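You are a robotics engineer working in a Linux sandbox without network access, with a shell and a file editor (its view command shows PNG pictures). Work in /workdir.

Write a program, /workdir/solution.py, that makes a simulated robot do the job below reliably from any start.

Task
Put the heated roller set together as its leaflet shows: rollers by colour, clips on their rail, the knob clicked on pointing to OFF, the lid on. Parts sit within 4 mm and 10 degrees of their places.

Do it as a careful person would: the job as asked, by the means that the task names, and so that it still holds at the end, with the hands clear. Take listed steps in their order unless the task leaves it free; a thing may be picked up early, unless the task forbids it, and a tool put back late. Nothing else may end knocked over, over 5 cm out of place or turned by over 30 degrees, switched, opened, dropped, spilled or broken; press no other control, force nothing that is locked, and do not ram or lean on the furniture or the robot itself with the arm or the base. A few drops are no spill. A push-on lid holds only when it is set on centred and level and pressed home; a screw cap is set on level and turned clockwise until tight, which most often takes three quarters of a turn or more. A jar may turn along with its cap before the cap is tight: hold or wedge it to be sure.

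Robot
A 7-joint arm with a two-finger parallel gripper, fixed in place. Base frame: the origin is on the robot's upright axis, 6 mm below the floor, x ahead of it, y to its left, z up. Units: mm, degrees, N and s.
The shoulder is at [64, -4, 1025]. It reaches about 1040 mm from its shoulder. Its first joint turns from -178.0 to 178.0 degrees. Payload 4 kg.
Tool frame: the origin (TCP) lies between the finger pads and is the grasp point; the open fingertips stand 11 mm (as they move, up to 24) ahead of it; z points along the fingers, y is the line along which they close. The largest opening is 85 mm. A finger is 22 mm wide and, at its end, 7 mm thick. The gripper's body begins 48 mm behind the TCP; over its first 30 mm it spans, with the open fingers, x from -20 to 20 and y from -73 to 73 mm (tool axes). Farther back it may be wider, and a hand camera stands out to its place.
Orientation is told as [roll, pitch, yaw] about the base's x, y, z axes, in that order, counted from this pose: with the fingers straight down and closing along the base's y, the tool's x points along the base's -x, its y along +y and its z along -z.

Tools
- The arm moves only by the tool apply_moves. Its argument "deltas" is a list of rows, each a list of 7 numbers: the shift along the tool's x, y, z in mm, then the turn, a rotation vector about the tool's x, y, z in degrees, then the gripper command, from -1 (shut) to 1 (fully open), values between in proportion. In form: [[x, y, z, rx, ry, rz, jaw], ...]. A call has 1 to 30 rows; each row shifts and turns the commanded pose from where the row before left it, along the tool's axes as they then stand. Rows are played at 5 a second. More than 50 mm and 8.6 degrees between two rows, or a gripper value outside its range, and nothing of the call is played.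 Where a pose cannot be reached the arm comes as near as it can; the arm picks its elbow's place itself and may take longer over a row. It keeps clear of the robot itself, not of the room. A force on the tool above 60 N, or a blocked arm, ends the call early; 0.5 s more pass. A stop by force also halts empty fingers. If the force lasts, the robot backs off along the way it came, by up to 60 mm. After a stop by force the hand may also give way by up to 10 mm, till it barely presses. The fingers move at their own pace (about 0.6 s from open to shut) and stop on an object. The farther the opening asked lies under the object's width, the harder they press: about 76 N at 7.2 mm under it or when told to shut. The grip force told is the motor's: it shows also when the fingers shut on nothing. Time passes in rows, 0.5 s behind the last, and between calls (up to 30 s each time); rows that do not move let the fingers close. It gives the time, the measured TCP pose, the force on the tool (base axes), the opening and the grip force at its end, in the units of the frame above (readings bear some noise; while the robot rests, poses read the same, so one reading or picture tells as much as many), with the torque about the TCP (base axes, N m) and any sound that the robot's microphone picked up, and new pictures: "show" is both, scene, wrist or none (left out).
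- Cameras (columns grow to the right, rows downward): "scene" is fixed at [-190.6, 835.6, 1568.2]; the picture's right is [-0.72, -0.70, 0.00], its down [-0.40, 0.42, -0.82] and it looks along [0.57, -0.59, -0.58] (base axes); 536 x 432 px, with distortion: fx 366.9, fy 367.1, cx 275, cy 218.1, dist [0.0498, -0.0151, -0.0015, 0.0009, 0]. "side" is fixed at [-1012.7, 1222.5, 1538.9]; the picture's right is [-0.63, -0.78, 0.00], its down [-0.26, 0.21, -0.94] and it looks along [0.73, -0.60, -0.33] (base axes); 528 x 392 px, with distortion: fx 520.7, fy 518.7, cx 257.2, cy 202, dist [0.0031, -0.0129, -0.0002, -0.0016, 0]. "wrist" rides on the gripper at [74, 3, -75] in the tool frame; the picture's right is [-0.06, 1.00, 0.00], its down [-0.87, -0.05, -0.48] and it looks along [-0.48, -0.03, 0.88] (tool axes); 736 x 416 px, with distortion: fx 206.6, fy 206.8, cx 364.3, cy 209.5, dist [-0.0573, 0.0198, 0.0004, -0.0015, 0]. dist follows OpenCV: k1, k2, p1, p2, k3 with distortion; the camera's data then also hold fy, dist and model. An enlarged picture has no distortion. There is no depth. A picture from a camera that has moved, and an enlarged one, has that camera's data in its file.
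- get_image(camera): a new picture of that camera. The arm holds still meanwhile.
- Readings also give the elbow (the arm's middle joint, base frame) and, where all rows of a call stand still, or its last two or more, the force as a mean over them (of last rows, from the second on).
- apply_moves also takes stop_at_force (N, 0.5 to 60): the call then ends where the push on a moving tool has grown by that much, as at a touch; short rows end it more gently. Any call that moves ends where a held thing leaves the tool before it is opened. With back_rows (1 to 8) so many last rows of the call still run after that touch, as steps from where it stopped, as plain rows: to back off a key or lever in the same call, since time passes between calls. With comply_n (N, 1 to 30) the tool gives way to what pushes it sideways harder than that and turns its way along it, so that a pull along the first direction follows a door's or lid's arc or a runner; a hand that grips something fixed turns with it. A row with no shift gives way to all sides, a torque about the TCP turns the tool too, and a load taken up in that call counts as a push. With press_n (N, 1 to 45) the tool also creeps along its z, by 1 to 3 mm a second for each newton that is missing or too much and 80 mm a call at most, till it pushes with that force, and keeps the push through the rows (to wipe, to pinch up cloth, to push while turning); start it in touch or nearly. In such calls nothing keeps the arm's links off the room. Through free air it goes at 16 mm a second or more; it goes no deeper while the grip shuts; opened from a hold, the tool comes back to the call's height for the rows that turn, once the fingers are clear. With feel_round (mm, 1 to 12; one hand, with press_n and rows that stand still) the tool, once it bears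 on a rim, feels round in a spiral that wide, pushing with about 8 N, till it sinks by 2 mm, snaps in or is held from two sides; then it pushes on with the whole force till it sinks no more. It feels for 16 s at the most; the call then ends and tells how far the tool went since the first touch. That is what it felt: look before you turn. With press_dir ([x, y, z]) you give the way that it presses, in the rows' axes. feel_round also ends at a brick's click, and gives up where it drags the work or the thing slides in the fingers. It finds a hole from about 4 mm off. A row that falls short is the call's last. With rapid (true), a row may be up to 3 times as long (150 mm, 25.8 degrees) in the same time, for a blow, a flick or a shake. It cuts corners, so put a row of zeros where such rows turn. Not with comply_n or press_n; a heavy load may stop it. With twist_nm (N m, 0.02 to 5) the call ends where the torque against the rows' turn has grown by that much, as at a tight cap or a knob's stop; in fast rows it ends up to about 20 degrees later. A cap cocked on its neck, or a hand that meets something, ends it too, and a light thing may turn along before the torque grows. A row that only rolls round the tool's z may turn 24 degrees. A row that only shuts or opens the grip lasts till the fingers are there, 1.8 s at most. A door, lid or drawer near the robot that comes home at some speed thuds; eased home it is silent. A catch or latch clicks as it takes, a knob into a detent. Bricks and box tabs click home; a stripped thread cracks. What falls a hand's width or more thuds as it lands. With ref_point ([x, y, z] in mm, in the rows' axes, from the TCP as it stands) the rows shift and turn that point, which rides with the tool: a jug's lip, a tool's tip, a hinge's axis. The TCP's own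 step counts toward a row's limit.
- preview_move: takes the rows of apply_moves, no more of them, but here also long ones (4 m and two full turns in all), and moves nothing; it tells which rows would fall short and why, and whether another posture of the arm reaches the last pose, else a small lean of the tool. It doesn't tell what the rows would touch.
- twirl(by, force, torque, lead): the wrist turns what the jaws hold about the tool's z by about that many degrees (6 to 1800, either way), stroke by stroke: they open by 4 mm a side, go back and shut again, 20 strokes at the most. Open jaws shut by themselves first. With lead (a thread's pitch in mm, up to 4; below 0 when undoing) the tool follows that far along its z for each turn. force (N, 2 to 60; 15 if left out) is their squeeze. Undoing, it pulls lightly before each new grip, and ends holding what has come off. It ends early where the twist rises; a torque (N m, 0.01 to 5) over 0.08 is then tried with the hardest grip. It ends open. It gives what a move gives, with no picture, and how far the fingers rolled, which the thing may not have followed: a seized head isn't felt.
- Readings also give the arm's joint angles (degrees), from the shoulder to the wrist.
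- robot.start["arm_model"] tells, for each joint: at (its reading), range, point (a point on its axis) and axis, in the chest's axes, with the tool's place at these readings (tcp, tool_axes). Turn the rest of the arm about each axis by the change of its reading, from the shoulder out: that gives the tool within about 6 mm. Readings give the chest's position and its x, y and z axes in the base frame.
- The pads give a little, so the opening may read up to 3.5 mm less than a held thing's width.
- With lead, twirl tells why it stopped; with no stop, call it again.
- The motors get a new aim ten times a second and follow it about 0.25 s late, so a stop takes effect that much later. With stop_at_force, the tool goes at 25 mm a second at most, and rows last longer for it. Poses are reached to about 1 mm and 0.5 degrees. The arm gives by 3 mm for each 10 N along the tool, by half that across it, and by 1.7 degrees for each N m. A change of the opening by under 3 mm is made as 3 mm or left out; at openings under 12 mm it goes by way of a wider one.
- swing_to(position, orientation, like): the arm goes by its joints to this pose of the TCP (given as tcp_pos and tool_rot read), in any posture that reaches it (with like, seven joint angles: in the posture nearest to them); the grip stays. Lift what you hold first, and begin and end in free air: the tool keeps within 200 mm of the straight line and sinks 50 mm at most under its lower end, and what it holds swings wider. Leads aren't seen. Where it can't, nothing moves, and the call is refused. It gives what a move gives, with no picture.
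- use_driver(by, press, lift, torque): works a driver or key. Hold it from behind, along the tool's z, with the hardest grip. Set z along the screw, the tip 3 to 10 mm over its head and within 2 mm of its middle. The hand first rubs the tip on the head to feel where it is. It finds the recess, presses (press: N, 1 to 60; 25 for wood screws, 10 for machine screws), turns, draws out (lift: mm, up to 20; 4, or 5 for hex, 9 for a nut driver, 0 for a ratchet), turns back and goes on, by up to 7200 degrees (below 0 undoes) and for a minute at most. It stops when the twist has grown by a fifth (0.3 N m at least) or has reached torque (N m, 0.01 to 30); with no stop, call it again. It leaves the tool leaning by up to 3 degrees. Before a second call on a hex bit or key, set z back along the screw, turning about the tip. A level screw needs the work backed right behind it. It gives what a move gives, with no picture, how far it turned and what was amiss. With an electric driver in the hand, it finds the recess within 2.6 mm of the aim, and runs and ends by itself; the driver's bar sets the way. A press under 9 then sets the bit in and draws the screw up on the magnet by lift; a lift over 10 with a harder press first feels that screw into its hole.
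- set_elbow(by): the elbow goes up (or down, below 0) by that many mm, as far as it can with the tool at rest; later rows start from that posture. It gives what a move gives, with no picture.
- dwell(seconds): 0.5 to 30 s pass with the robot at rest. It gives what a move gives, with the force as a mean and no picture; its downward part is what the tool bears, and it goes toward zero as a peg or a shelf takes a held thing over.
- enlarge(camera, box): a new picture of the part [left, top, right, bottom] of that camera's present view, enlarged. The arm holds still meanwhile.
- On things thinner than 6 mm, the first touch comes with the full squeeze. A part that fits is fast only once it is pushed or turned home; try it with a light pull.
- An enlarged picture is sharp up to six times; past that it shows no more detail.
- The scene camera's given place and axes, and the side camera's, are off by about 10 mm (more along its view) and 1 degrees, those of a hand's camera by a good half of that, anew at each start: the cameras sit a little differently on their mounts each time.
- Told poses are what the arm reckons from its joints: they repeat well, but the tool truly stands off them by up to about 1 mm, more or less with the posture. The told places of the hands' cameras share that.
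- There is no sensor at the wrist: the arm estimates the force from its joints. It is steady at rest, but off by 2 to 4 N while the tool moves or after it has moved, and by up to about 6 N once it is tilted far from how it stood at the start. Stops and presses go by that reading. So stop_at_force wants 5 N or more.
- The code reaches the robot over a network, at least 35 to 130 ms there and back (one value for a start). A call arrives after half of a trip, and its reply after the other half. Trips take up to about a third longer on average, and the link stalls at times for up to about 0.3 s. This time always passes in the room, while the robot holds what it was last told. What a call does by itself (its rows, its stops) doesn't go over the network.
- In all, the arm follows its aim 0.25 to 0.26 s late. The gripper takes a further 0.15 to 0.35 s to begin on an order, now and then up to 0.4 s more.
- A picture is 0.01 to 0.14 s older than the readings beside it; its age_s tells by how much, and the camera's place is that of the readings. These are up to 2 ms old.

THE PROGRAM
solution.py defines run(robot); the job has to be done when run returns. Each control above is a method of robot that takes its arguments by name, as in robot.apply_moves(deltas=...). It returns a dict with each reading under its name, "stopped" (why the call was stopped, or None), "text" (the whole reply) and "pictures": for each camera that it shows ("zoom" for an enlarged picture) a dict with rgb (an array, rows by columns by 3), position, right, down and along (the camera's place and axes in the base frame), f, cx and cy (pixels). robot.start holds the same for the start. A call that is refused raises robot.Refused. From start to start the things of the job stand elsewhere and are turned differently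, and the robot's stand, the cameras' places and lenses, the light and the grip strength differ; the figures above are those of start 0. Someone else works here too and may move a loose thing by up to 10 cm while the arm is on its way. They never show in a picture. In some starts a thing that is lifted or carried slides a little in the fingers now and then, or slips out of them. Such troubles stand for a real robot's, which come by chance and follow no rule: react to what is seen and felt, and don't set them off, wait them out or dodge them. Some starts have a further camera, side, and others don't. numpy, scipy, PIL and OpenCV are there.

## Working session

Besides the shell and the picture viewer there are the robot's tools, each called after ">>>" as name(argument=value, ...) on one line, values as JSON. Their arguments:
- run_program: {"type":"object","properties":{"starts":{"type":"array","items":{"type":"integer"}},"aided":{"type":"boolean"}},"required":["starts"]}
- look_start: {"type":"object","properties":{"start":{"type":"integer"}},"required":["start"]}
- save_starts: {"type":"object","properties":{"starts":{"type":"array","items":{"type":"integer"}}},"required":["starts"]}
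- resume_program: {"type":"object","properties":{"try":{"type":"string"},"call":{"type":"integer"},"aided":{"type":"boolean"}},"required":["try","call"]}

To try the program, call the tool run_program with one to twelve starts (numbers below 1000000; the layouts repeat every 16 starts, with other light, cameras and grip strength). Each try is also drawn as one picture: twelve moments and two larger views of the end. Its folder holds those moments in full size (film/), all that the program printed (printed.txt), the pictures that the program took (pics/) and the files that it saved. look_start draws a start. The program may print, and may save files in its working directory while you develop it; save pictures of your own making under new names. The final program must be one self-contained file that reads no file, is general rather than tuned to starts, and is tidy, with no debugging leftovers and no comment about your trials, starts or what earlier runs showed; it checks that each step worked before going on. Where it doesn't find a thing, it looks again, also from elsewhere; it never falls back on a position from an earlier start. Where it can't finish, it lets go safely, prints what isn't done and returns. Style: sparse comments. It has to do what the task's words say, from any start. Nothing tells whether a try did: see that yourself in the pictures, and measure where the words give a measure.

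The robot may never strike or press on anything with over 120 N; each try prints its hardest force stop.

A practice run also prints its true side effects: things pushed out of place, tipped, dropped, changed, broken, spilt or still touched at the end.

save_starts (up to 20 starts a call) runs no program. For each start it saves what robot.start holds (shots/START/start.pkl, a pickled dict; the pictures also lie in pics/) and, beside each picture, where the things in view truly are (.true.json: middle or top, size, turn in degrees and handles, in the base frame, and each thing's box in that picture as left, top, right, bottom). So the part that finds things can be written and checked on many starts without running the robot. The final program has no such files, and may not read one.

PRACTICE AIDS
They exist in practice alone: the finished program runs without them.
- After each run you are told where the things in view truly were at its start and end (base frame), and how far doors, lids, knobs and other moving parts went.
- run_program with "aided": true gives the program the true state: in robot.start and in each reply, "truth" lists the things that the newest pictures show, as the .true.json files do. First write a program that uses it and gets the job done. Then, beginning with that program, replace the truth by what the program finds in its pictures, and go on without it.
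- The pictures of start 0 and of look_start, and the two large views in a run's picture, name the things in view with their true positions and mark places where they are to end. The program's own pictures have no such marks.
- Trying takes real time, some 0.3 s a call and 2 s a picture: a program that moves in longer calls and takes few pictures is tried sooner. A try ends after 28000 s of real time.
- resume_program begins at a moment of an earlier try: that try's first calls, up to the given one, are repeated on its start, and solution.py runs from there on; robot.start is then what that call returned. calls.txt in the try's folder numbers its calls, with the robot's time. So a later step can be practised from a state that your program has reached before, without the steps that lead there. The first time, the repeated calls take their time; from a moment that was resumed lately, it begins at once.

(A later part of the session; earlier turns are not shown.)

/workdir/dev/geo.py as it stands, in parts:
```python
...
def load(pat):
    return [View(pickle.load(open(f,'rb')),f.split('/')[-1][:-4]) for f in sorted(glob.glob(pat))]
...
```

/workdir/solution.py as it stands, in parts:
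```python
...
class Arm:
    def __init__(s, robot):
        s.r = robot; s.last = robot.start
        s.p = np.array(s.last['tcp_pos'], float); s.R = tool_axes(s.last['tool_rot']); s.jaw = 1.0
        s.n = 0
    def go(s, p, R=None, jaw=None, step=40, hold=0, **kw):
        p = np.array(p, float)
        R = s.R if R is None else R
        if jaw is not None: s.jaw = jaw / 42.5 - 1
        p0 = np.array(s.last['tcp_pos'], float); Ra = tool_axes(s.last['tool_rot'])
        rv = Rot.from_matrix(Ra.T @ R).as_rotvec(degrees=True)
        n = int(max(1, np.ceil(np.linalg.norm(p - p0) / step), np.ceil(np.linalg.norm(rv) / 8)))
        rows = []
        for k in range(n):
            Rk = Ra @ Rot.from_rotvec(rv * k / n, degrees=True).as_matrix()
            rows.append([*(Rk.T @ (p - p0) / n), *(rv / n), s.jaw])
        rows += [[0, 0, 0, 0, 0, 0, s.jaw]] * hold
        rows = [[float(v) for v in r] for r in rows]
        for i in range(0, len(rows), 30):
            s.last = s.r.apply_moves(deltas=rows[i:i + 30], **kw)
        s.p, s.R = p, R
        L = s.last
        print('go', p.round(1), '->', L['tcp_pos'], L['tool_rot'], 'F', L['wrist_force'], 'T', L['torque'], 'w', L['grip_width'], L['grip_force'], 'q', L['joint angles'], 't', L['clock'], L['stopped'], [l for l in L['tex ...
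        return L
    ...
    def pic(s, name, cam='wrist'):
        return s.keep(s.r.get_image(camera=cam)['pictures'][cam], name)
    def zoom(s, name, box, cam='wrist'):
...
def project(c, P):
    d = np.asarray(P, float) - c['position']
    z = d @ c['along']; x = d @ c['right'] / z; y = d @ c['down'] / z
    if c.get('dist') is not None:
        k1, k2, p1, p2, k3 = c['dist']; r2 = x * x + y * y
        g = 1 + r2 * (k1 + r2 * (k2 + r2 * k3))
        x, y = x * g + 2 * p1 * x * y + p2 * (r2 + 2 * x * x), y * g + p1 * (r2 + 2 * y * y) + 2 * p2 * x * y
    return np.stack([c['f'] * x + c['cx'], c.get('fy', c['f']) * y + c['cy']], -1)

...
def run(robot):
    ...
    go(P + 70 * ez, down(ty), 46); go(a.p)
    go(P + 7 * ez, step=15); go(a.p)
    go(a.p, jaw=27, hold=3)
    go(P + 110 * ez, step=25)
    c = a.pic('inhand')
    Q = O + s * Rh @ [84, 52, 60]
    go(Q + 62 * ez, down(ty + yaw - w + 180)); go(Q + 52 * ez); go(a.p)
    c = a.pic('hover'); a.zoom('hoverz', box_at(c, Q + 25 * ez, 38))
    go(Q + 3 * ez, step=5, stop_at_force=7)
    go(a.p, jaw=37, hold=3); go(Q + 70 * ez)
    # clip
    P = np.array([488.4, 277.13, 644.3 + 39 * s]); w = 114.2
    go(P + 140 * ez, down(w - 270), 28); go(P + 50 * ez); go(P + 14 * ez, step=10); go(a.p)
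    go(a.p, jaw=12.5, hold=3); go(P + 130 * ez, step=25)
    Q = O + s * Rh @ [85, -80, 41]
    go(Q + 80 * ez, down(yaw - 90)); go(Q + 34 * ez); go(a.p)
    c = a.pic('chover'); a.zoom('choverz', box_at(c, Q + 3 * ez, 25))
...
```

View /workdir/pics/a.png

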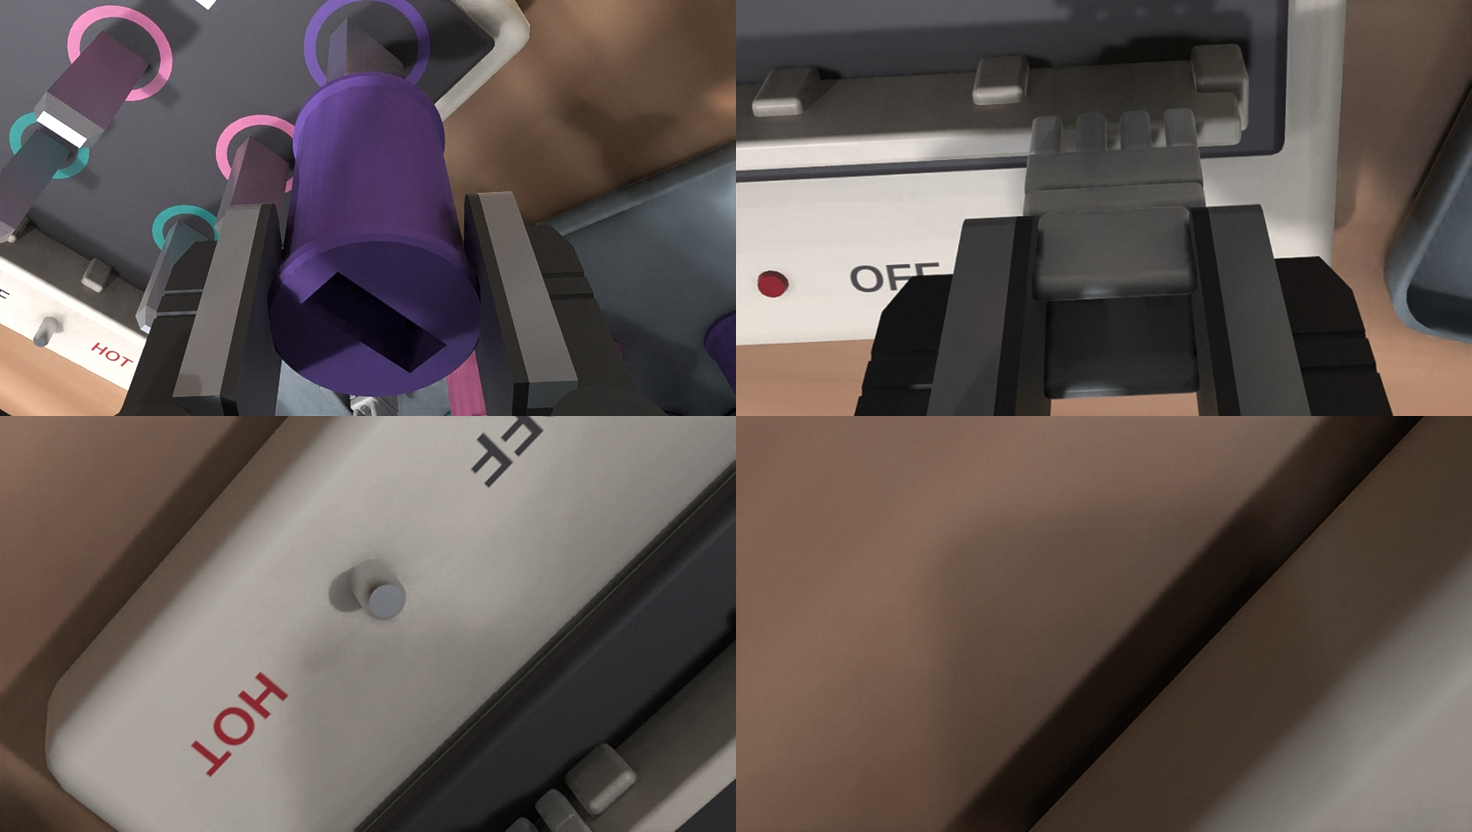

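```bash
cd /workdir; df -h . | tail -1
mkdir -p src; cat > src/a_geometry.py <<'E'
"""Puts the heated roller set together: rollers by colour, clips, knob, lid.

Every thing is found by fitting the edges of a small 3D model to pictures of the hand camera.
The heater's rings serve to calibrate that camera and to measure the size of the set.
"""
from collections import namedtuple

import cv2
import numpy as np
from numpy.linalg import inv, norm
from scipy import ndimage
from scipy.optimize import least_squares
from scipy.spatial import ConvexHull
from scipy.spatial.transform import Rotation


class Trouble(Exception):
    """A step did not work."""


class Dropped(Trouble):
    """The held part has left the fingers."""


# ---------------------------------------------------------------- poses (4 x 4, mm, degrees)

def frame(axes, origin=(0, 0, 0)):
    pose = np.eye(4)
    pose[:3, :3], pose[:3, 3] = axes, origin
    return pose


def shift(x=0.0, y=0.0, z=0.0):
    return frame(np.eye(3), (x, y, z))


def turn(x=0.0, y=0.0, z=0.0):
    return frame(cv2.Rodrigues(np.radians([x, y, z]))[0])


def carry(pose, points):
    return np.asarray(points, float) @ pose[:3, :3].T + pose[:3, 3]


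def turn_vector(pose):
    return Rotation.from_matrix(pose[:3, :3]).as_rotvec(degrees=True)


def bearing(vector):
    return float(np.degrees(np.arctan2(vector[1], vector[0])))


def wrap(angle, period=360):
    return (angle + period / 2) % period - period / 2


def unit(vectors):
    return vectors / np.maximum(norm(vectors, axis=-1, keepdims=True), 1e-9)


def tilt(pose):
    return float(np.degrees(np.arccos(np.clip(pose[2, 2], -1, 1))))


def grid(span, step, axes=((1, 0, 0), (0, 1, 0))):
    ticks = np.arange(-round(span / step), round(span / step) + 1) * step
    return np.stack(np.meshgrid(*[ticks] * len(axes)), -1).reshape(-1, len(axes)) @ np.array(axes, float)


DOWN = frame(np.diag([-1.0, 1.0, -1.0]))


def hand_pose(position, yaw, lean=0.0):
    return shift(*position) @ turn(z=yaw) @ turn(y=lean) @ DOWN


E
cat > src/b_models.py <<'E'
# ---------------------------------------------------------------- models, at the set's nominal size

# A cue weighs log R, G, B so that the inside of an outline scores higher than the outside.
LIGHT = (1 / 3, 1 / 3, 1 / 3)
DARK = (-1 / 3, -1 / 3, -1 / 3)
EITHER = (0.0, 0.0, 0.0)

Row = namedtuple('Row', 'name cue hue y radius slot')
ROWS = (Row('purple roller', (0.2, -1.0, 0.8), 60, 52, 18.0, (12.0, 4.5)),
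        Row('pink roller', (0.5, -1.0, 0.5), 28, 0, 14.5, (9.0, 4.0)),
        Row('teal roller', (-1.0, 0.5, 0.5), 182, -44, 11.5, (7.0, 3.5)))
POST_X = (-84, -28, 28, 84)
BAY_X = (-85, -51, -17, 17, 51, 85)
RAIL_Y, DECK_Y, SHAFT = -80, -9.25, (70, -125)
POST_Z, RAIL_Z, SHAFT_Z, PANEL_Z, TRAY_Z, TABLE_Z = 47, 20, 2, -8.5, -42.2, -46.7
ROLLER_HEIGHT, CLIP_HEIGHT, KNOB_HEIGHT, KNOB_RADIUS, LID_HEIGHT, HANDLE_TOP = 59.7, 39, 16, 13.5, 74, 98


def circle(x, y, z, radius, corners=48):
    angles = np.arange(corners) * 2 * np.pi / corners
    return np.stack([x + radius * np.cos(angles), y + radius * np.sin(angles), np.full(corners, z)], 1)


def cylinder(x, y, radius, low, high):
    return np.vstack([circle(x, y, low, radius), circle(x, y, high, radius)])


def rectangle(x, y, z, a, b):
    return np.array([[x - a, y - b, z], [x + a, y - b, z], [x + a, y + b, z], [x - a, y + b, z]], float)


def cuboid(x, y, a, b, low, high, rounding=0.0):
    a, b = a - rounding, b - rounding
    return np.vstack([rectangle(x, y, low + rounding / 2, a, b), rectangle(x, y, high - rounding, a, b)])


class Shape:
    """A convex hull with rounded edges. With a cue its outline is sought; if opaque it hides others."""

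    def __init__(self, points, cue=None, rounding=0.0, opaque=True):
        self.points, self.cue, self.rounding, self.opaque = points, cue, rounding, opaque
        self.middle = points.mean(0)
        self.extent = norm(points - self.middle, axis=1).max() + rounding
        if opaque:
            self.planes = np.unique(ConvexHull(points).equations.round(5), axis=0)

    def hides(self, eye, points):
        lengths = norm(points - eye, axis=1)
        rays = (points - eye) / lengths[:, None]
        offset = self.middle - eye
        hidden = offset @ offset - (rays @ offset) ** 2 < self.extent ** 2
        if hidden.any():
            slopes = rays[hidden] @ self.planes[:, :3].T + 1e-12
            crossing = (self.rounding - self.planes[:, :3] @ eye - self.planes[:, 3]) / slopes
            enter = np.where(slopes < 0, crossing, 0).max(1)
            leave = np.where(slopes > 0, crossing, np.inf).min(1)
            hidden[hidden] = enter < np.minimum(leave, lengths[hidden] - 1.2)
        return hidden


def scaled(shapes, size):
    return [Shape(s.points * size, s.cue, s.rounding * size, s.opaque) for s in shapes]


def heater_shapes():
    shapes = [Shape(cuboid(0, DECK_Y, 113.3, 88.6, PANEL_Z, 0, 1.2), DARK, 1.2, opaque=False),
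              Shape(cuboid(0, RAIL_Y, 103.9, 2.45, 0, RAIL_Z - 0.3, 0.8), LIGHT, 0.8),
              Shape(cylinder(18, SHAFT[1], 2.8, PANEL_Z, PANEL_Z + 1.2), DARK, opaque=False)]
    shapes += [Shape(cuboid(34 * i, RAIL_Y, 3.85, 5, 0, 11.8, 0.8), LIGHT, 0.8) for i in range(-3, 4)]
    for row in ROWS:
        a, b = row.slot[0] - 0.6, row.slot[1] - 0.5
        for x in POST_X:
            tip = rectangle(x, row.y, POST_Z - 0.2, a - 1.75, b - 1.75)
            shapes += [Shape(circle(x, row.y, 0, row.radius + 1.5), row.cue, opaque=False),
                       Shape(circle(x, row.y, 0, row.radius - 2.15), tuple(-c for c in row.cue), opaque=False),
                       Shape(np.vstack([cuboid(x, row.y, a, b, 0, POST_Z - 5.4), tip])),
                       Shape(tip, LIGHT, opaque=False)]
    return shapes


def roller_shapes(row):
    radius, top = row.radius - 0.1, ROLLER_HEIGHT
    return [Shape(cylinder(0, 0, radius, top - 3.5, top), row.cue),
            Shape(cylinder(0, 0, radius, 0, 3.5), row.cue),
            Shape(cylinder(0, 0, radius - 1.35, 1, top - 1), row.cue),
            Shape(rectangle(0, 0, top, row.slot[0] - 0.1, row.slot[1] - 0.1), DARK, opaque=False),
            Shape(rectangle(0, 0, 0, row.slot[0] - 0.1, row.slot[1] - 0.1), DARK, opaque=False)]


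def clip_shapes(cue):
    shapes = [Shape(cuboid(0, 0, 11.1, 6.2, 18.3, 21.8, 0.7), cue, 0.7)]
    for side in (-1, 1):
        wing = [rectangle(0, side * y, z, 8.2, 0.45) for y, z in ((4.7, 21.8), (7.05, CLIP_HEIGHT - 0.9))]
        shapes += [Shape(np.vstack(wing), cue, 0.9), Shape(cuboid(0, side * 4.8, 11.1, 1.6, 0, 19, 0.3), cue, 0.3)]
    return shapes


def knob_shapes():
    body = np.vstack([cylinder(0, 0, KNOB_RADIUS, 0, KNOB_HEIGHT - 1), circle(0, 0, KNOB_HEIGHT, KNOB_RADIUS - 1)])
    return [Shape(body, DARK), Shape(cuboid(7.9, 0, 5.2, 1.2, KNOB_HEIGHT, KNOB_HEIGHT + 0.6), LIGHT, opaque=False)]


def lid_shapes():
    return [Shape(cuboid(0, 0, 118.3, 93.2, 0, LID_HEIGHT), DARK, opaque=False),
            Shape(cuboid(0, 0, 34.2, 8.6, LID_HEIGHT, HANDLE_TOP, 3), EITHER, 3)]


def fingertip(opening):
    """How far the fingertips stand ahead of the TCP."""
    return float(np.sqrt(57.15 ** 2 - (opening / 2 - 5.4) ** 2)) - 33.0


def finger_sections(opening):
    """Cross sections of the fingers, from the tip back: pad, its backing, linkage."""
    tip = fingertip(opening)
    pieces = (((0, 11, 7), (38, 11, 7)), ((4, 7, 8), (9, 7, 14.5), (33, 7, 14.5)), ((33, 9, 14.5), (52, 14, 31), (70, 19, 34)))
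    return [[rectangle(0, side * (opening + thick) / 2, tip - back, half, thick / 2) for back, half, thick in piece]
            for side in (-1, 1) for piece in pieces]


def finger_shapes(opening):
    return [Shape(np.vstack(piece), rounding=0.3) for piece in finger_sections(opening)]


E
cat > src/c_vision.py <<'E'
# ---------------------------------------------------------------- vision

Fit = namedtuple('Fit', 'pose support')
Edges = namedtuple('Edges', 'points normals tangents cues')

# How far a fit may stray from its guess: three shifts (mm) and three turns (degrees).
FREE = (30, 30, 30, 10, 10, 10)
STANDING = (10, 10, 0.05, 0.02, 0.02, 20)


class View:
    """A picture with its camera. mount corrects the camera's told pose."""

    def __init__(self, picture, mount=np.eye(4), blockers=()):
        self.rgb = np.asarray(picture['rgb'], np.float32)
        self.size = np.array(self.rgb.shape[1::-1])
        self.focal = np.array([picture['f'], picture.get('fy', picture['f'])], float)
        self.centre = np.array([picture['cx'], picture['cy']], float)
        self.distortion = picture.get('dist')
        axes = np.array([picture['right'], picture['down'], picture['along']], float).T
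        self.told = frame(Rotation.from_matrix(axes).as_matrix(), picture['position'])
        self.pose = self.told @ mount
        self.eye = self.pose[:3, 3]
        self.blockers = list(blockers)

    def depth(self, points):
        return (np.asarray(points) - self.eye) @ self.pose[:3, 2]

    def project(self, points):
        local = (np.asarray(points) - self.eye) @ self.pose[:3, :3]
        flat = local[..., :2] / np.maximum(local[..., 2:], 1.0)
        if self.distortion is not None:
            k1, k2, p1, p2, k3 = self.distortion
            r2 = np.minimum((flat ** 2).sum(-1, keepdims=True), 9.0)
            skew = np.array([p2, p1])
            flat = flat * (1 + r2 * (k1 + r2 * (k2 + r2 * k3)) + 2 * (flat @ skew)[..., None]) + r2 * skew
        return flat * self.focal + self.centre

    def inside(self, pixels, margin=5):
        return ((pixels >= margin) & (pixels < self.size - 1 - margin)).all(-1)

    def sample(self, pixels):
        pixels = np.clip(pixels, -10, 1e4).astype(np.float32)
        return cv2.remap(self.rgb, pixels[..., 0], pixels[..., 1], cv2.INTER_LINEAR, borderMode=cv2.BORDER_REPLICATE)

    def plan(self, middle, span, step):
        """The picture redrawn on the level plane through middle: places, log colours, and which are in view."""
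        places = grid(span, step) + middle
        places = places.reshape(round(len(places) ** 0.5), -1, 3)
        pixels = self.project(places)
        return places, np.log(self.sample(pixels) + 10), self.inside(pixels, 0)

    def colour_share(self, logs, hue):
        """From 0 to 1: how clearly log colours have this hue, against the picture's own grey."""
        def chroma(values):
            return (values[..., 0] - values[..., 1]) + 1j * (values[..., 2] - values[..., 1])
        small = self.rgb[::4, ::4]
        seen, grey = chroma(np.log(small[small.mean(-1) >= 0.6 * small.mean()] + 10)), 0
        for width in (0.2, 0.15, 0.1, 0.1):
            grey = np.average(seen, weights=np.exp(-abs((seen - grey) / width) ** 2) + 1e-12)
        colour = chroma(logs) - grey * min(1, 0.15 / (abs(grey) + 1e-9))
        off = abs(wrap(np.angle(colour, deg=True) - hue))
        return np.clip((abs(colour) - 0.15) / 0.2, 0, 1) * np.clip((24 - off) / 12, 0, 1)


def visible_edges(view, shapes, pose, blockers=(), spacing=5.0):
    """Points along the outlines that the camera can see, in the model's own frame."""
    eye = carry(inv(pose), view.eye)
    pieces, owners = [np.zeros((0, 12))], [np.zeros(0)]
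    for index, shape in enumerate(shapes):
        local = carry(inv(view.pose) @ pose, shape.points)
        if shape.cue is None or local[:, 2].min() < 15:
            continue
        flat = (local[:, :2] / local[:, 2:] * view.focal).astype(np.float32)
        first = cv2.convexHull(flat, returnPoints=False)[:, 0]
        second = np.roll(first, -1)
        lengths = norm(flat[second] - flat[first], axis=1)
        ends = np.r_[0, np.cumsum(lengths)]
        stations = np.arange(spacing / 2, min(ends[-1], 8000), spacing)
        side = np.searchsorted(ends, stations) - 1
        a, b = shape.points[first[side]], shape.points[second[side]]
        normals = unit(np.cross(a - eye, b - eye))
        normals *= np.sign(((a - shape.middle) * normals).sum(1, keepdims=True))
        points = a + (b - a) * ((stations - ends[side]) / lengths[side])[:, None] + shape.rounding * normals
        piece = np.hstack([points, normals, unit(b - a), np.tile(shape.cue, (len(a), 1))])
        pieces.append(piece[view.inside(view.project(carry(pose, points)))])
        owners.append(np.full(len(pieces[-1]), index))
    table, owners = np.vstack(pieces), np.tile(np.concatenate(owners), 2)
    probes = np.vstack([table[:, :3] + 0.5 * table[:, 3:6], table[:, :3] - 0.5 * table[:, 3:6]])
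    hidden = np.zeros(len(probes), bool)
    for index, shape in enumerate(shapes):
        if shape.opaque:
            hidden |= shape.hides(eye, probes) & (owners != index)
    for others, other_pose in [*view.blockers, *blockers]:
        change = inv(other_pose) @ pose
        other_eye, other_probes = carry(change, eye), carry(change, probes)
        for shape in others:
            if shape.opaque:
                hidden |= shape.hides(other_eye, other_probes)
    return Edges(*np.hsplit(table[~hidden.reshape(2, -1).any(0)], 4))


def edge_pixels(view, edges, pose):
    """Where edges lie in the picture, and their outward directions there."""
    pixels = view.project(carry(pose, edges.points))
    along = unit(view.project(carry(pose, edges.points + 0.1 * edges.tangents)) - pixels)
    outward = view.project(carry(pose, edges.points + 0.1 * edges.normals)) - pixels
    return pixels, unit(outward - along * (outward * along).sum(1, keepdims=True))


def match_edges(view, edges, pose, reach):
    """For each model edge the best picture edge within reach pixels: its place, direction, and whether there is one."""
    pixels, outward = edge_pixels(view, edges, pose)
    steps = np.arange(-reach - 3, reach + 3.1, 0.5)
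    lines = pixels[:, None] + steps[:, None] * outward[:, None]
    along = (outward[:, ::-1] * (1, -1))[:, None]
    profiles = np.mean([view.sample(lines + offset * along) for offset in (-2, -1, 0, 1, 2)], 0)
    slope = 2 * ndimage.gaussian_filter1d(profiles, 1.6, axis=1, order=1)
    relative = slope / (ndimage.gaussian_filter1d(profiles, 3, axis=1) + 12)
    contrast = np.where(edges.cues.any(1)[:, None], -(relative * edges.cues[:, None]).sum(2), norm(relative, axis=2) / 2)
    strength = norm(slope, axis=2)
    peaks = (strength >= np.roll(strength, 1, 1)) & (strength > np.roll(strength, -1, 1)) & (abs(steps) <= reach)
    merit = np.sqrt(np.where(peaks & (contrast > 0.015), contrast, 0)) * np.exp(-0.7 * (steps / reach) ** 2)
    each, best = np.arange(len(pixels)), merit.argmax(1).clip(1, len(steps) - 2)
    before, peak, after = (strength[each, best + k] for k in (-1, 0, 1))
    offsets = steps[best] + np.clip(0.25 * (before - after) / np.minimum(before - 2 * peak + after, -1e-6), -0.5, 0.5)
    return pixels + offsets[:, None] * outward, outward, merit[each, best] > 0


def refine(view, shapes, guess, freedom=STANDING, blockers=(), reaches=(7, 4, 2.5), axes=np.eye(3)):
    """Fits a model's pose. Its support is the share of its visible edges that the picture bears out."""
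    pivot = frame(axes, carry(guess, np.mean([s.middle for s in shapes], 0)))
    local = inv(pivot) @ guess
    prior, change, support = np.diag(1 / np.square(freedom, dtype=float)), np.zeros(6), 0.0

    def moved(by):
        return pivot @ shift(*by[:3]) @ turn(*by[3:]) @ local

    for reach in reaches:
        edges = visible_edges(view, shapes, moved(change), blockers, 4.0)
        if len(edges.points) < 12:
            return Fit(guess, 0.0)
        targets, outward, found = match_edges(view, edges, moved(change), reach)

        def misses(by):
            return ((view.project(carry(moved(by), edges.points)) - targets) * outward).sum(1)

        slopes = np.stack([misses(change + nudge) - misses(change) for nudge in 0.01 * np.eye(6)], 1) / 0.01
        for tolerance in np.geomspace(reach / 2, max(reach / 6, 0.5), 5):
            miss = misses(change)
            weighted = slopes.T * (0.25 * found / (1 + (miss / tolerance) ** 2) ** 2)
            change = change - np.linalg.solve(weighted @ slopes + prior, weighted @ miss + prior @ change)
        support = float(np.mean(found & (abs(misses(change)) < 1.2)))
    return Fit(moved(change), support)


def search(view, shapes, poses, offsets, step, blockers=(), keep=3):
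    """Tries each pose at each offset (step mm apart) against the picture's gradients; gives the best few."""
    blur = max(1.0, 0.5 * step * view.focal[0] / max(view.depth(poses[0][:3, 3]), 50))
    logs = cv2.GaussianBlur(np.log(view.rgb + 10), (0, 0), blur)
    gradient = np.stack([cv2.Sobel(logs, -1, 1, 0), cv2.Sobel(logs, -1, 0, 1)], 2) * (blur / 8)
    results = []
    for pose in poses:
        edges = visible_edges(view, shapes, pose, blockers, max(4.0, 1.5 * blur))
        if len(edges.points) < 12:
            continue
        edges = Edges(*(column[::1 + len(column) // 300] for column in edges))
        outward = edge_pixels(view, edges, pose)[1]
        pixels = view.project(carry(pose, edges.points) + offsets[:, None])
        inside = view.inside(pixels, 0)
        pixels = np.rint(pixels * inside[..., None]).astype(int)
        signed = edges.cues.any(1)
        cues = np.where(signed[:, None], edges.cues, LIGHT).astype(np.float32)
        slope = np.einsum('opdc,pc->opd', gradient[pixels[..., 1], pixels[..., 0]], cues)
        across = -(slope * outward).sum(2)
        agreement = np.where(signed, across, 2 * abs(across) - norm(slope, axis=2)) / (norm(slope, axis=2) + 0.03)
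        scores = (agreement * inside).mean(1)
        results.append(Fit(shift(*offsets[scores.argmax()]) @ pose, float(scores.max())))
    return sorted(results, key=lambda fit: -fit.support)[:keep]


def best_fit(fits):
    return max(fits, key=lambda fit: fit.support, default=Fit(np.eye(4), 0.0))


def summits(image, apart, count):
    rows, columns = np.nonzero((image == ndimage.maximum_filter(image, apart)) & (image > 0))
    order = np.argsort(-image[rows, columns])[:count]
    return rows[order], columns[order]


def find_rings(view, shapes, middle, span):
    """The pose that an empty heater of nominal size would need to show this pattern of rings."""
    places, logs, inside = view.plan(middle, span, 1.0)
    spots = np.array([[complex(x, row.y) for x in POST_X] for row in ROWS])
    radii = norm(grid(32, 1), axis=1).reshape(65, 65)
    guesses = []
    for zoom in np.geomspace(0.6, 1.35, 11):
        answers = []
        for row in ROWS:
            off = radii - zoom * (row.radius - 0.3)
            narrow, wide = np.exp(-(off / 2) ** 2), np.exp(-(off / 5) ** 2)
            answer = cv2.filter2D(logs @ np.float32(row.cue), -1, narrow / narrow.sum() - wide / wide.sum())
            answers.append(answer * inside)
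        rows, columns = summits(answers[1], 15, 14)
        peaks = columns + 1j * rows
        answers = np.sqrt(ndimage.maximum_filter(np.array(answers), (1, 3, 3)).clip(0))
        for a in peaks:
            for b in peaks:
                for i, j in ((0, 1), (1, 2), (2, 3), (0, 2), (1, 3), (0, 3)):
                    factor = (b - a) / (POST_X[j] - POST_X[i])
                    if abs(abs(factor) / zoom - 1) < 0.06:
                        seen = a + factor * (spots - POST_X[i])
                        r, c = (np.rint(v).astype(int).clip(0, len(places) - 1) for v in (seen.imag, seen.real))
                        guesses.append((answers[np.arange(3)[:, None], r, c].mean(), a - factor * POST_X[i], factor))
    fits = []
    for _, origin, factor in sorted(guesses, key=lambda guess: -guess[0])[:3]:
        place = places[0, 0] + (origin.real, origin.imag, 0)
        guess = shift(*(view.eye + (place - view.eye) / abs(factor))) @ turn(z=np.angle(factor, deg=True))
        fits.append(refine(view, shapes, guess, FREE, reaches=(6, 4, 3, 2.5)))
    return best_fit(fits)


def calibrate(sightings):
    """Camera mount, heater pose and size of the set from views with their nominal heater poses; also each view's misfit."""
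    marks = np.vstack([rectangle(0, DECK_Y, 0, 100, 75), rectangle(0, 0, POST_Z / 2, 50, 40)])

    def unpack(x):
        return shift(*x[:3]) @ turn(*x[3:6]), shift(*x[6:9]) @ turn(z=x[9]), x[10]

    def misses(x):
        mount, heater, size = unpack(x)
        return np.array([(carry(inv(view.told @ mount) @ heater, size * marks)
                          - size * carry(inv(view.pose) @ pose, marks)) * (1, 1, 0.4) for view, pose in sightings])

    def residuals(x):
        return np.r_[misses(x).ravel() / 0.5, x[:6] / (4, 4, 9, 0.6, 0.6, 0.6), (x[10] - 0.93) / 0.1]

    first = sightings[0][1]
    x = least_squares(residuals, np.r_[np.zeros(6), first[:3, 3], bearing(first[:, 0]), 1.0], x_scale='jac').x
    return (*unpack(x), norm(misses(x), axis=2).mean(1))


def coloured_patch(view, height):
    """Roughly where purple and pink lie close together, or None."""
    places, logs, inside = view.plan(np.array([0, 0, height]), 1000, 4.0)
    purple, pink = (ndimage.gaussian_filter(view.colour_share(logs, row.hue) * inside, 12) for row in ROWS[:2])
    both = np.sqrt(purple * pink)
    return places[np.unravel_index(both.argmax(), both.shape)] if both.max() > 0.01 else None


E
cat > src/d_arm.py <<'E'
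# ---------------------------------------------------------------- the arm

class Arm:
    """Moves to absolute tool poses and takes hand camera pictures."""

    def __init__(self, robot):
        self.robot, self.reading = robot, robot.start
        self.aim, self.opening = self.tool, 85.0
        self.mount = np.eye(4)
        self.lens = robot.start['pictures']['wrist']
        self.told_camera = inv(self.tool) @ View(self.lens).told
        model = robot.start['arm_model']
        joints = np.array(model['point']) + robot.start['chest position']
        self.shoulder = np.r_[joints[0, :2], joints[1, 2]]
        self.links = norm(joints[3] - joints[1]), norm(joints[5] - joints[3])
        self.hand = norm(np.subtract(model['tcp'], model['point'][5]))

    @property
    def tool(self):
        axes = Rotation.from_euler('xyz', self.reading['tool_rot'], degrees=True).as_matrix()
        return frame(axes, self.reading['tcp_pos']) @ DOWN

    @property
    def width(self):
        return self.reading['grip_width']

    def easy_yaw(self, place):
        """The yaw that puts the last joint in the middle of its range."""
        return bearing(place[:2] - self.shoulder[:2]) - 180

    def wrist(self, pose):
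        return pose[:3, 3] - self.hand * pose[:3, 2]

    def split(self, pose):
        """A tool orientation as its yaw from the easy one and the lean that remains."""
        axes = pose @ DOWN
        yaw = bearing((axes[0, 0] + axes[1, 1], axes[1, 0] - axes[0, 1]))
        return wrap(yaw - self.easy_yaw(self.wrist(pose))), turn_vector(turn(z=-yaw) @ axes)

    def slack(self, pose):
        """How far a pose keeps within the arm's reach (mm) and the wrist's ranges (degrees): the least of these."""
        span = self.wrist(pose) - self.shoulder
        upper, lower = self.links
        bend = np.arccos(np.clip((lower ** 2 + span @ span - upper ** 2) / (2 * lower * norm(span)), -1, 1))
        slope = np.arctan2(span[2], norm(span[:2])) - bend
        forearm = np.r_[unit(span[:2]) * np.cos(slope), np.sin(slope)]
        flexion = np.degrees(np.arccos(np.clip(forearm @ pose[:3, 2], -1, 1)))
        return min(upper + lower - 12 - norm(span), 108 - flexion, 135 - abs(self.split(pose)[0]))

    def path(self, start, goal, shares):
        (twist0, lean0), (twist1, lean1) = self.split(start), self.split(goal)
        easy = self.easy_yaw(self.wrist(start))
        sweep = wrap(self.easy_yaw(self.wrist(goal)) - easy) + twist1 - twist0
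        return [shift(*(start[:3, 3] + t * (goal - start)[:3, 3])) @ turn(z=easy + twist0 + t * sweep)
                @ turn(*(lean0 + t * (lean1 - lean0))) @ DOWN for t in shares]

    def play(self, steps, **options):
        jaw = float(np.clip(self.opening / 42.5 - 1, -1, 1))
        rows = [[*map(float, step[:3, 3]), *map(float, turn_vector(step)), jaw] for step in steps]
        self.reading = self.robot.apply_moves(deltas=rows, show='none', **options)

    def move(self, goal, pace=45.0, touch=None, rest=0):
        """Goes to the goal at up to pace mm a row; False if a push of touch newtons stopped it first."""
        probe = self.path(self.aim, goal, (0, 0.05))
        angle = 20 * norm(turn_vector(inv(probe[0]) @ probe[1]))
        travel = (goal - self.aim)[:3, 3]
        count = max(norm(travel) / pace, angle / 8)
        if touch:
            strides = np.ones(int(count) + 1)
        else:
            strides = np.r_[0.4, np.ones(int(count + 0.2)), 0.4]
        poses = [self.aim, *self.path(self.aim, goal, np.cumsum(strides) / strides.sum()), *[goal] * rest]
        for first in range(0, len(poses) - 1, 30):
            leg = poses[first:first + 31]
            self.play([inv(a) @ b for a, b in zip(leg, leg[1:])], **({'stop_at_force': touch} if touch else {}))
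            self.aim = leg[-1]
            stopped = self.reading['stopped']
            if 'out of reach' in self.reading['text']:
                self.aim = self.tool
                raise Trouble('a pose was out of reach')
            if stopped:
                way = unit(travel)
                self.aim = shift(*way * (way @ (self.tool - goal)[:3, 3])) @ goal if angle < 0.5 else self.tool
                if touch and 'as was asked' in stopped:
                    return False
                raise Trouble(stopped)
        if not touch and rest:
            error = inv(self.aim) @ self.tool
            self.aim = self.aim @ shift(*0.3 * error[:3, 3]) @ turn(*0.3 * turn_vector(error))
        return True

    def grip(self, opening):
        self.opening = opening
        self.play([np.eye(4)] * 4)

    def rise(self, height, pace=30.0):
        if height > self.aim[2, 3] + 1:
            self.move(shift(z=height - self.aim[2, 3]) @ self.aim, pace)

    def unfold(self, toward, height):
        """Takes up the elbow-up posture, facing a place."""
        yaw = self.easy_yaw(toward)
        like = [wrap(yaw + 180), 20, 0, 90, 0, 70, 0]
        for radius, lift in ((430, 0), (480, 60), (380, 120), (520, 160)):
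            place = np.r_[self.shoulder[:2] + radius * unit(toward[:2] - self.shoulder[:2]), height + lift]
            try:
                self.reading = self.robot.swing_to(position=place.tolist(), orientation=[0, 0, wrap(yaw)], like=like)
            except self.robot.Refused:
                continue
            self.aim = self.tool if self.reading['stopped'] else hand_pose(place, yaw)
            return
        raise Trouble('the arm could not take up its working posture')

    def viewpoint(self, target, distance, twist=0.0, lean=15.0):
        """A tool pose within reach from which the camera looks at the target."""
        sight = carry(self.told_camera @ self.mount, (0, 0, distance))
        for attempt in range(12):
            pose = hand_pose(target, self.easy_yaw(target) + twist * 0.92 ** attempt, lean + 4 * attempt) @ shift(*-sight)
            if self.slack(pose) > 5:
                break
        return pose

    def look(self, points):
        """An enlarged picture that takes in these points."""
        camera = self.tool @ self.told_camera
        wide = View(dict(self.lens, position=camera[:3, 3], right=camera[:3, 0], down=camera[:3, 1],
                         along=camera[:3, 2]), self.mount)
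        pixels = wide.project(points).clip(0, wide.size)
        half = np.maximum(np.ptp(pixels, axis=0), wide.size[1] / 6) / 2
        middle = np.clip((pixels.min(0) + pixels.max(0)) / 2, half, wide.size - half)
        box = [int(round(v)) for v in (*(middle - half), *(middle + half))]
        reply = self.robot.enlarge(camera='wrist', box=box)
        self.reading = {**self.reading, **reply}
        return View(reply['pictures']['zoom'], self.mount, [(finger_shapes(self.width), self.tool)])


E
cat > dev/tail.py <<'E'


_run = run


def run(robot):
    import pickle, time
    log = []

    def slim(r):
        r = dict(r)
        r['pictures'] = {c: {k: v for k, v in p.items() if k != 'rgb'} for c, p in (r.get('pictures') or {}).items()}
        return r

    class Tap:
        start, Refused = robot.start, robot.Refused

        def __getattr__(self, name):
            def call(**kw):
                try:
                    r = getattr(robot, name)(**kw)
                except robot.Refused as e:
                    log.append((name, kw, str(e)))
                    note('REFUSED', name, e)
                    raise
                log.append((name, kw, slim(r)))
                N[0] += 1
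                extra = [l for l in r['text'].split('\n') if not l.startswith(('clock', 'tcp_pos', 'tool_rot', 'wrist_f', 'torque', 'grip_', 'joint', 'elbow', 'chest', 'mean force'))]
                if extra and name != 'enlarge':
                    note('  !', name, r.get('tcp_pos'), r.get('wrist_force'), r.get('grip_width'), [e[:170] for e in extra])
                return r
            return call
    t0 = time.time()
    try:
        _run(Tap())
    finally:
        note('real', round(time.time() - t0), 'cpu', round(time.process_time()))
        pickle.dump((slim(robot.start), log), open('log.pkl', 'wb'))


N = [0]


def note(*a):
    def f(v):
        if isinstance(v, np.ndarray) and v.shape == (4, 4):
            return f'<{v[0, 3]:.1f} {v[1, 3]:.1f} {v[2, 3]:.1f} | ' + ' '.join(f'{x:.1f}' for x in turn_vector(v)) + '>'
        if isinstance(v, np.ndarray):
            return str(v.round(2).tolist())
        return f'{v:.2f}' if isinstance(v, (float, np.floating)) else str(v)
    with open('notes.txt', 'a') as h:
        h.write(f'[{N[0]}] ' + ' '.join(f(v) for v in a) + '\n')
E
cat > dev/survey.py <<'E'
def run(robot):
    arm = Arm(robot)
    level = arm.tool[2, 3] - 270
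    spots = [coloured_patch(View(p), level) for c, p in robot.start['pictures'].items()]
    note('spots', *spots)
    spot = [s for s in spots if s is not None][0]
    arm.rise(level + 350)
    arm.unfold(spot, level + 350)
    note('swing', inv(arm.aim) @ arm.tool, arm.reading['joint angles'])
    shapes = heater_shapes()
    arm.move(arm.viewpoint(spot, 430, 0, 20), rest=2)
    view = arm.look(circle(*spot, 330))
    note(list(arm.reading))
    fit = find_rings(view, shapes, spot, 480)
    note('first', *fit)
    sightings = [(view, fit.pose)]
    for distance, twist, lean in ((340, 0, 22), (290, 85, -5), (290, -85, -5), (240, -20, 30), (260, 20, 0)):
        arm.mount, heater, size, misfit = calibrate(sightings)
        note('cal', arm.mount, heater, size * 252, misfit)
        goal = arm.viewpoint(heater[:3, 3], distance, twist, lean)
        arm.move(goal, rest=2)
        note('err', inv(goal) @ arm.tool, arm.reading['joint angles'])
        view = arm.look(carry(heater, size * cuboid(0, -20, 115, 105, 0, 20)))
        fit = find_rings(view, shapes, heater[:3, 3], 200)
        note('fit', *fit)
        sightings.append((view, fit.pose))
    arm.mount, heater, size, misfit = calibrate(sightings[1:])
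    note('CAL', arm.mount, heater @ shift(y=-27 * size), size * 252, misfit)
    import pickle
    pickle.dump((arm.mount, heater, size), open('cal.pkl', 'wb'))
    tray = carry(heater, size * np.array([290, -45, -10]))
    for twist, lean in ((0, 20), (70, 0)):
        arm.move(arm.viewpoint(tray, 330 * size, twist, lean), rest=2)
        arm.look(circle(*tray, 190 * size))
    lid = carry(heater, size * np.array([-300, 0, 20]))
    arm.move(arm.viewpoint(heater[:3, 3], 340, 0, 35), rest=2)
    arm.look(circle(*heater[:3, 3], 700 * size))
    for twist, lean, d in ((0, 22, 330), (-60, 10, 270)):
        arm.move(arm.viewpoint(lid, d, twist, lean), rest=2)
        arm.look(circle(*lid, 170 * size))
E
cat src/[a-d]_*.py dev/survey.py dev/tail.py > solution.py
cat > dev/t5.py <<'E'
import sys; sys.path.insert(0,'/workdir')
from solution import *
import pickle,json,glob,time
for d in sorted(glob.glob('/workdir/shots/*'),key=lambda x:int(x.split('/')[-1])):
    st=pickle.load(open(d+'/start.pkl','rb')); T=json.load(open(d+'/pics/000_scene.true.json'))['things']
    c=np.mean([t['centre'] for t in T if 'hair' in t['name']],0)
    out=[]
    for cam,p in st['pictures'].items():
        s=coloured_patch(View(p),st['tcp_pos'][2]-270); out.append(None if s is None else int(norm((s-c)[:2])))
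    print(d.split('/')[-1],out,end='; ')
sh=heater_shapes()
for n in ['002_start0/heater0','003_start0/heater','003_start0/tray','003_start0/lid']:
    t=time.time();v=View(pickle.load(open(f'/workdir/runs/{n}.pkl','rb'))); f=find_rings(v,sh,np.array([500,450,700.]),300); print(n,f.pose[:3,3].round(1),turn_vector(f.pose).round(1),f.support,time.time()-t)
E
python3 dev/t5.py
```

```text
/dev/vda        252G  1.6G   80G   2% /
0 [78, 25, 112]; 1 [78, 74, 125]; 2 [49, 52, 116]; 3 [60, 42, 54]; 4 [65, 47, 55]; 5 [199, 22, 77]; 6 [81, 52, 107]; 7 [79, 7, 71]; 8 [48, 62, 79]; 9 [72, 71, 99]; 10 [18, 44, 40]; 11 [42, 13, 46]; 12 [69, 42, 59]; 13 [69, 59, 141]; 14 [59, 64, 46]; 15 [34, 11, 40]; 16 [10, 25, 23]; 17 [119, 93, 162]; 22 [38, 45, 50]; 32 [53, 31, 28]; 38 [117, 51, 142]; 1000 [61, 44, 53]; 5003 [35, 73, 135]; 002_start0/heater0 [508.3 498.4 653.1] [  0.5   0.3 -51.6] 0.9590316573556797 0.9752991199493408
003_start0/heater [503.1 490.9 651.4] [ -0.1   0.  -51.8] 0.9213836477987422 1.0423126220703125
003_start0/tray [479.6 529.7 649.4] [ -0.3  -0.2 -51.9] 0.9215686274509803 1.0431373119354248
003_start0/lid [528.9 456.8 647. ] [ -0.2   0.1 -51.8] 0.9377162629757786 1.0026848316192627
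```

```bash
cd /workdir; sed -i 's/spot = \[s for s in spots if s is not None\]\[0\]/spot = [s for s in (spots[1], spots[0]) if s is not None][0]/' dev/survey.py; cat src/[a-d]_*.py dev/survey.py dev/tail.py > solution.py; python3 -m py_compile solution.py && echo ok
```

```text
ok
```

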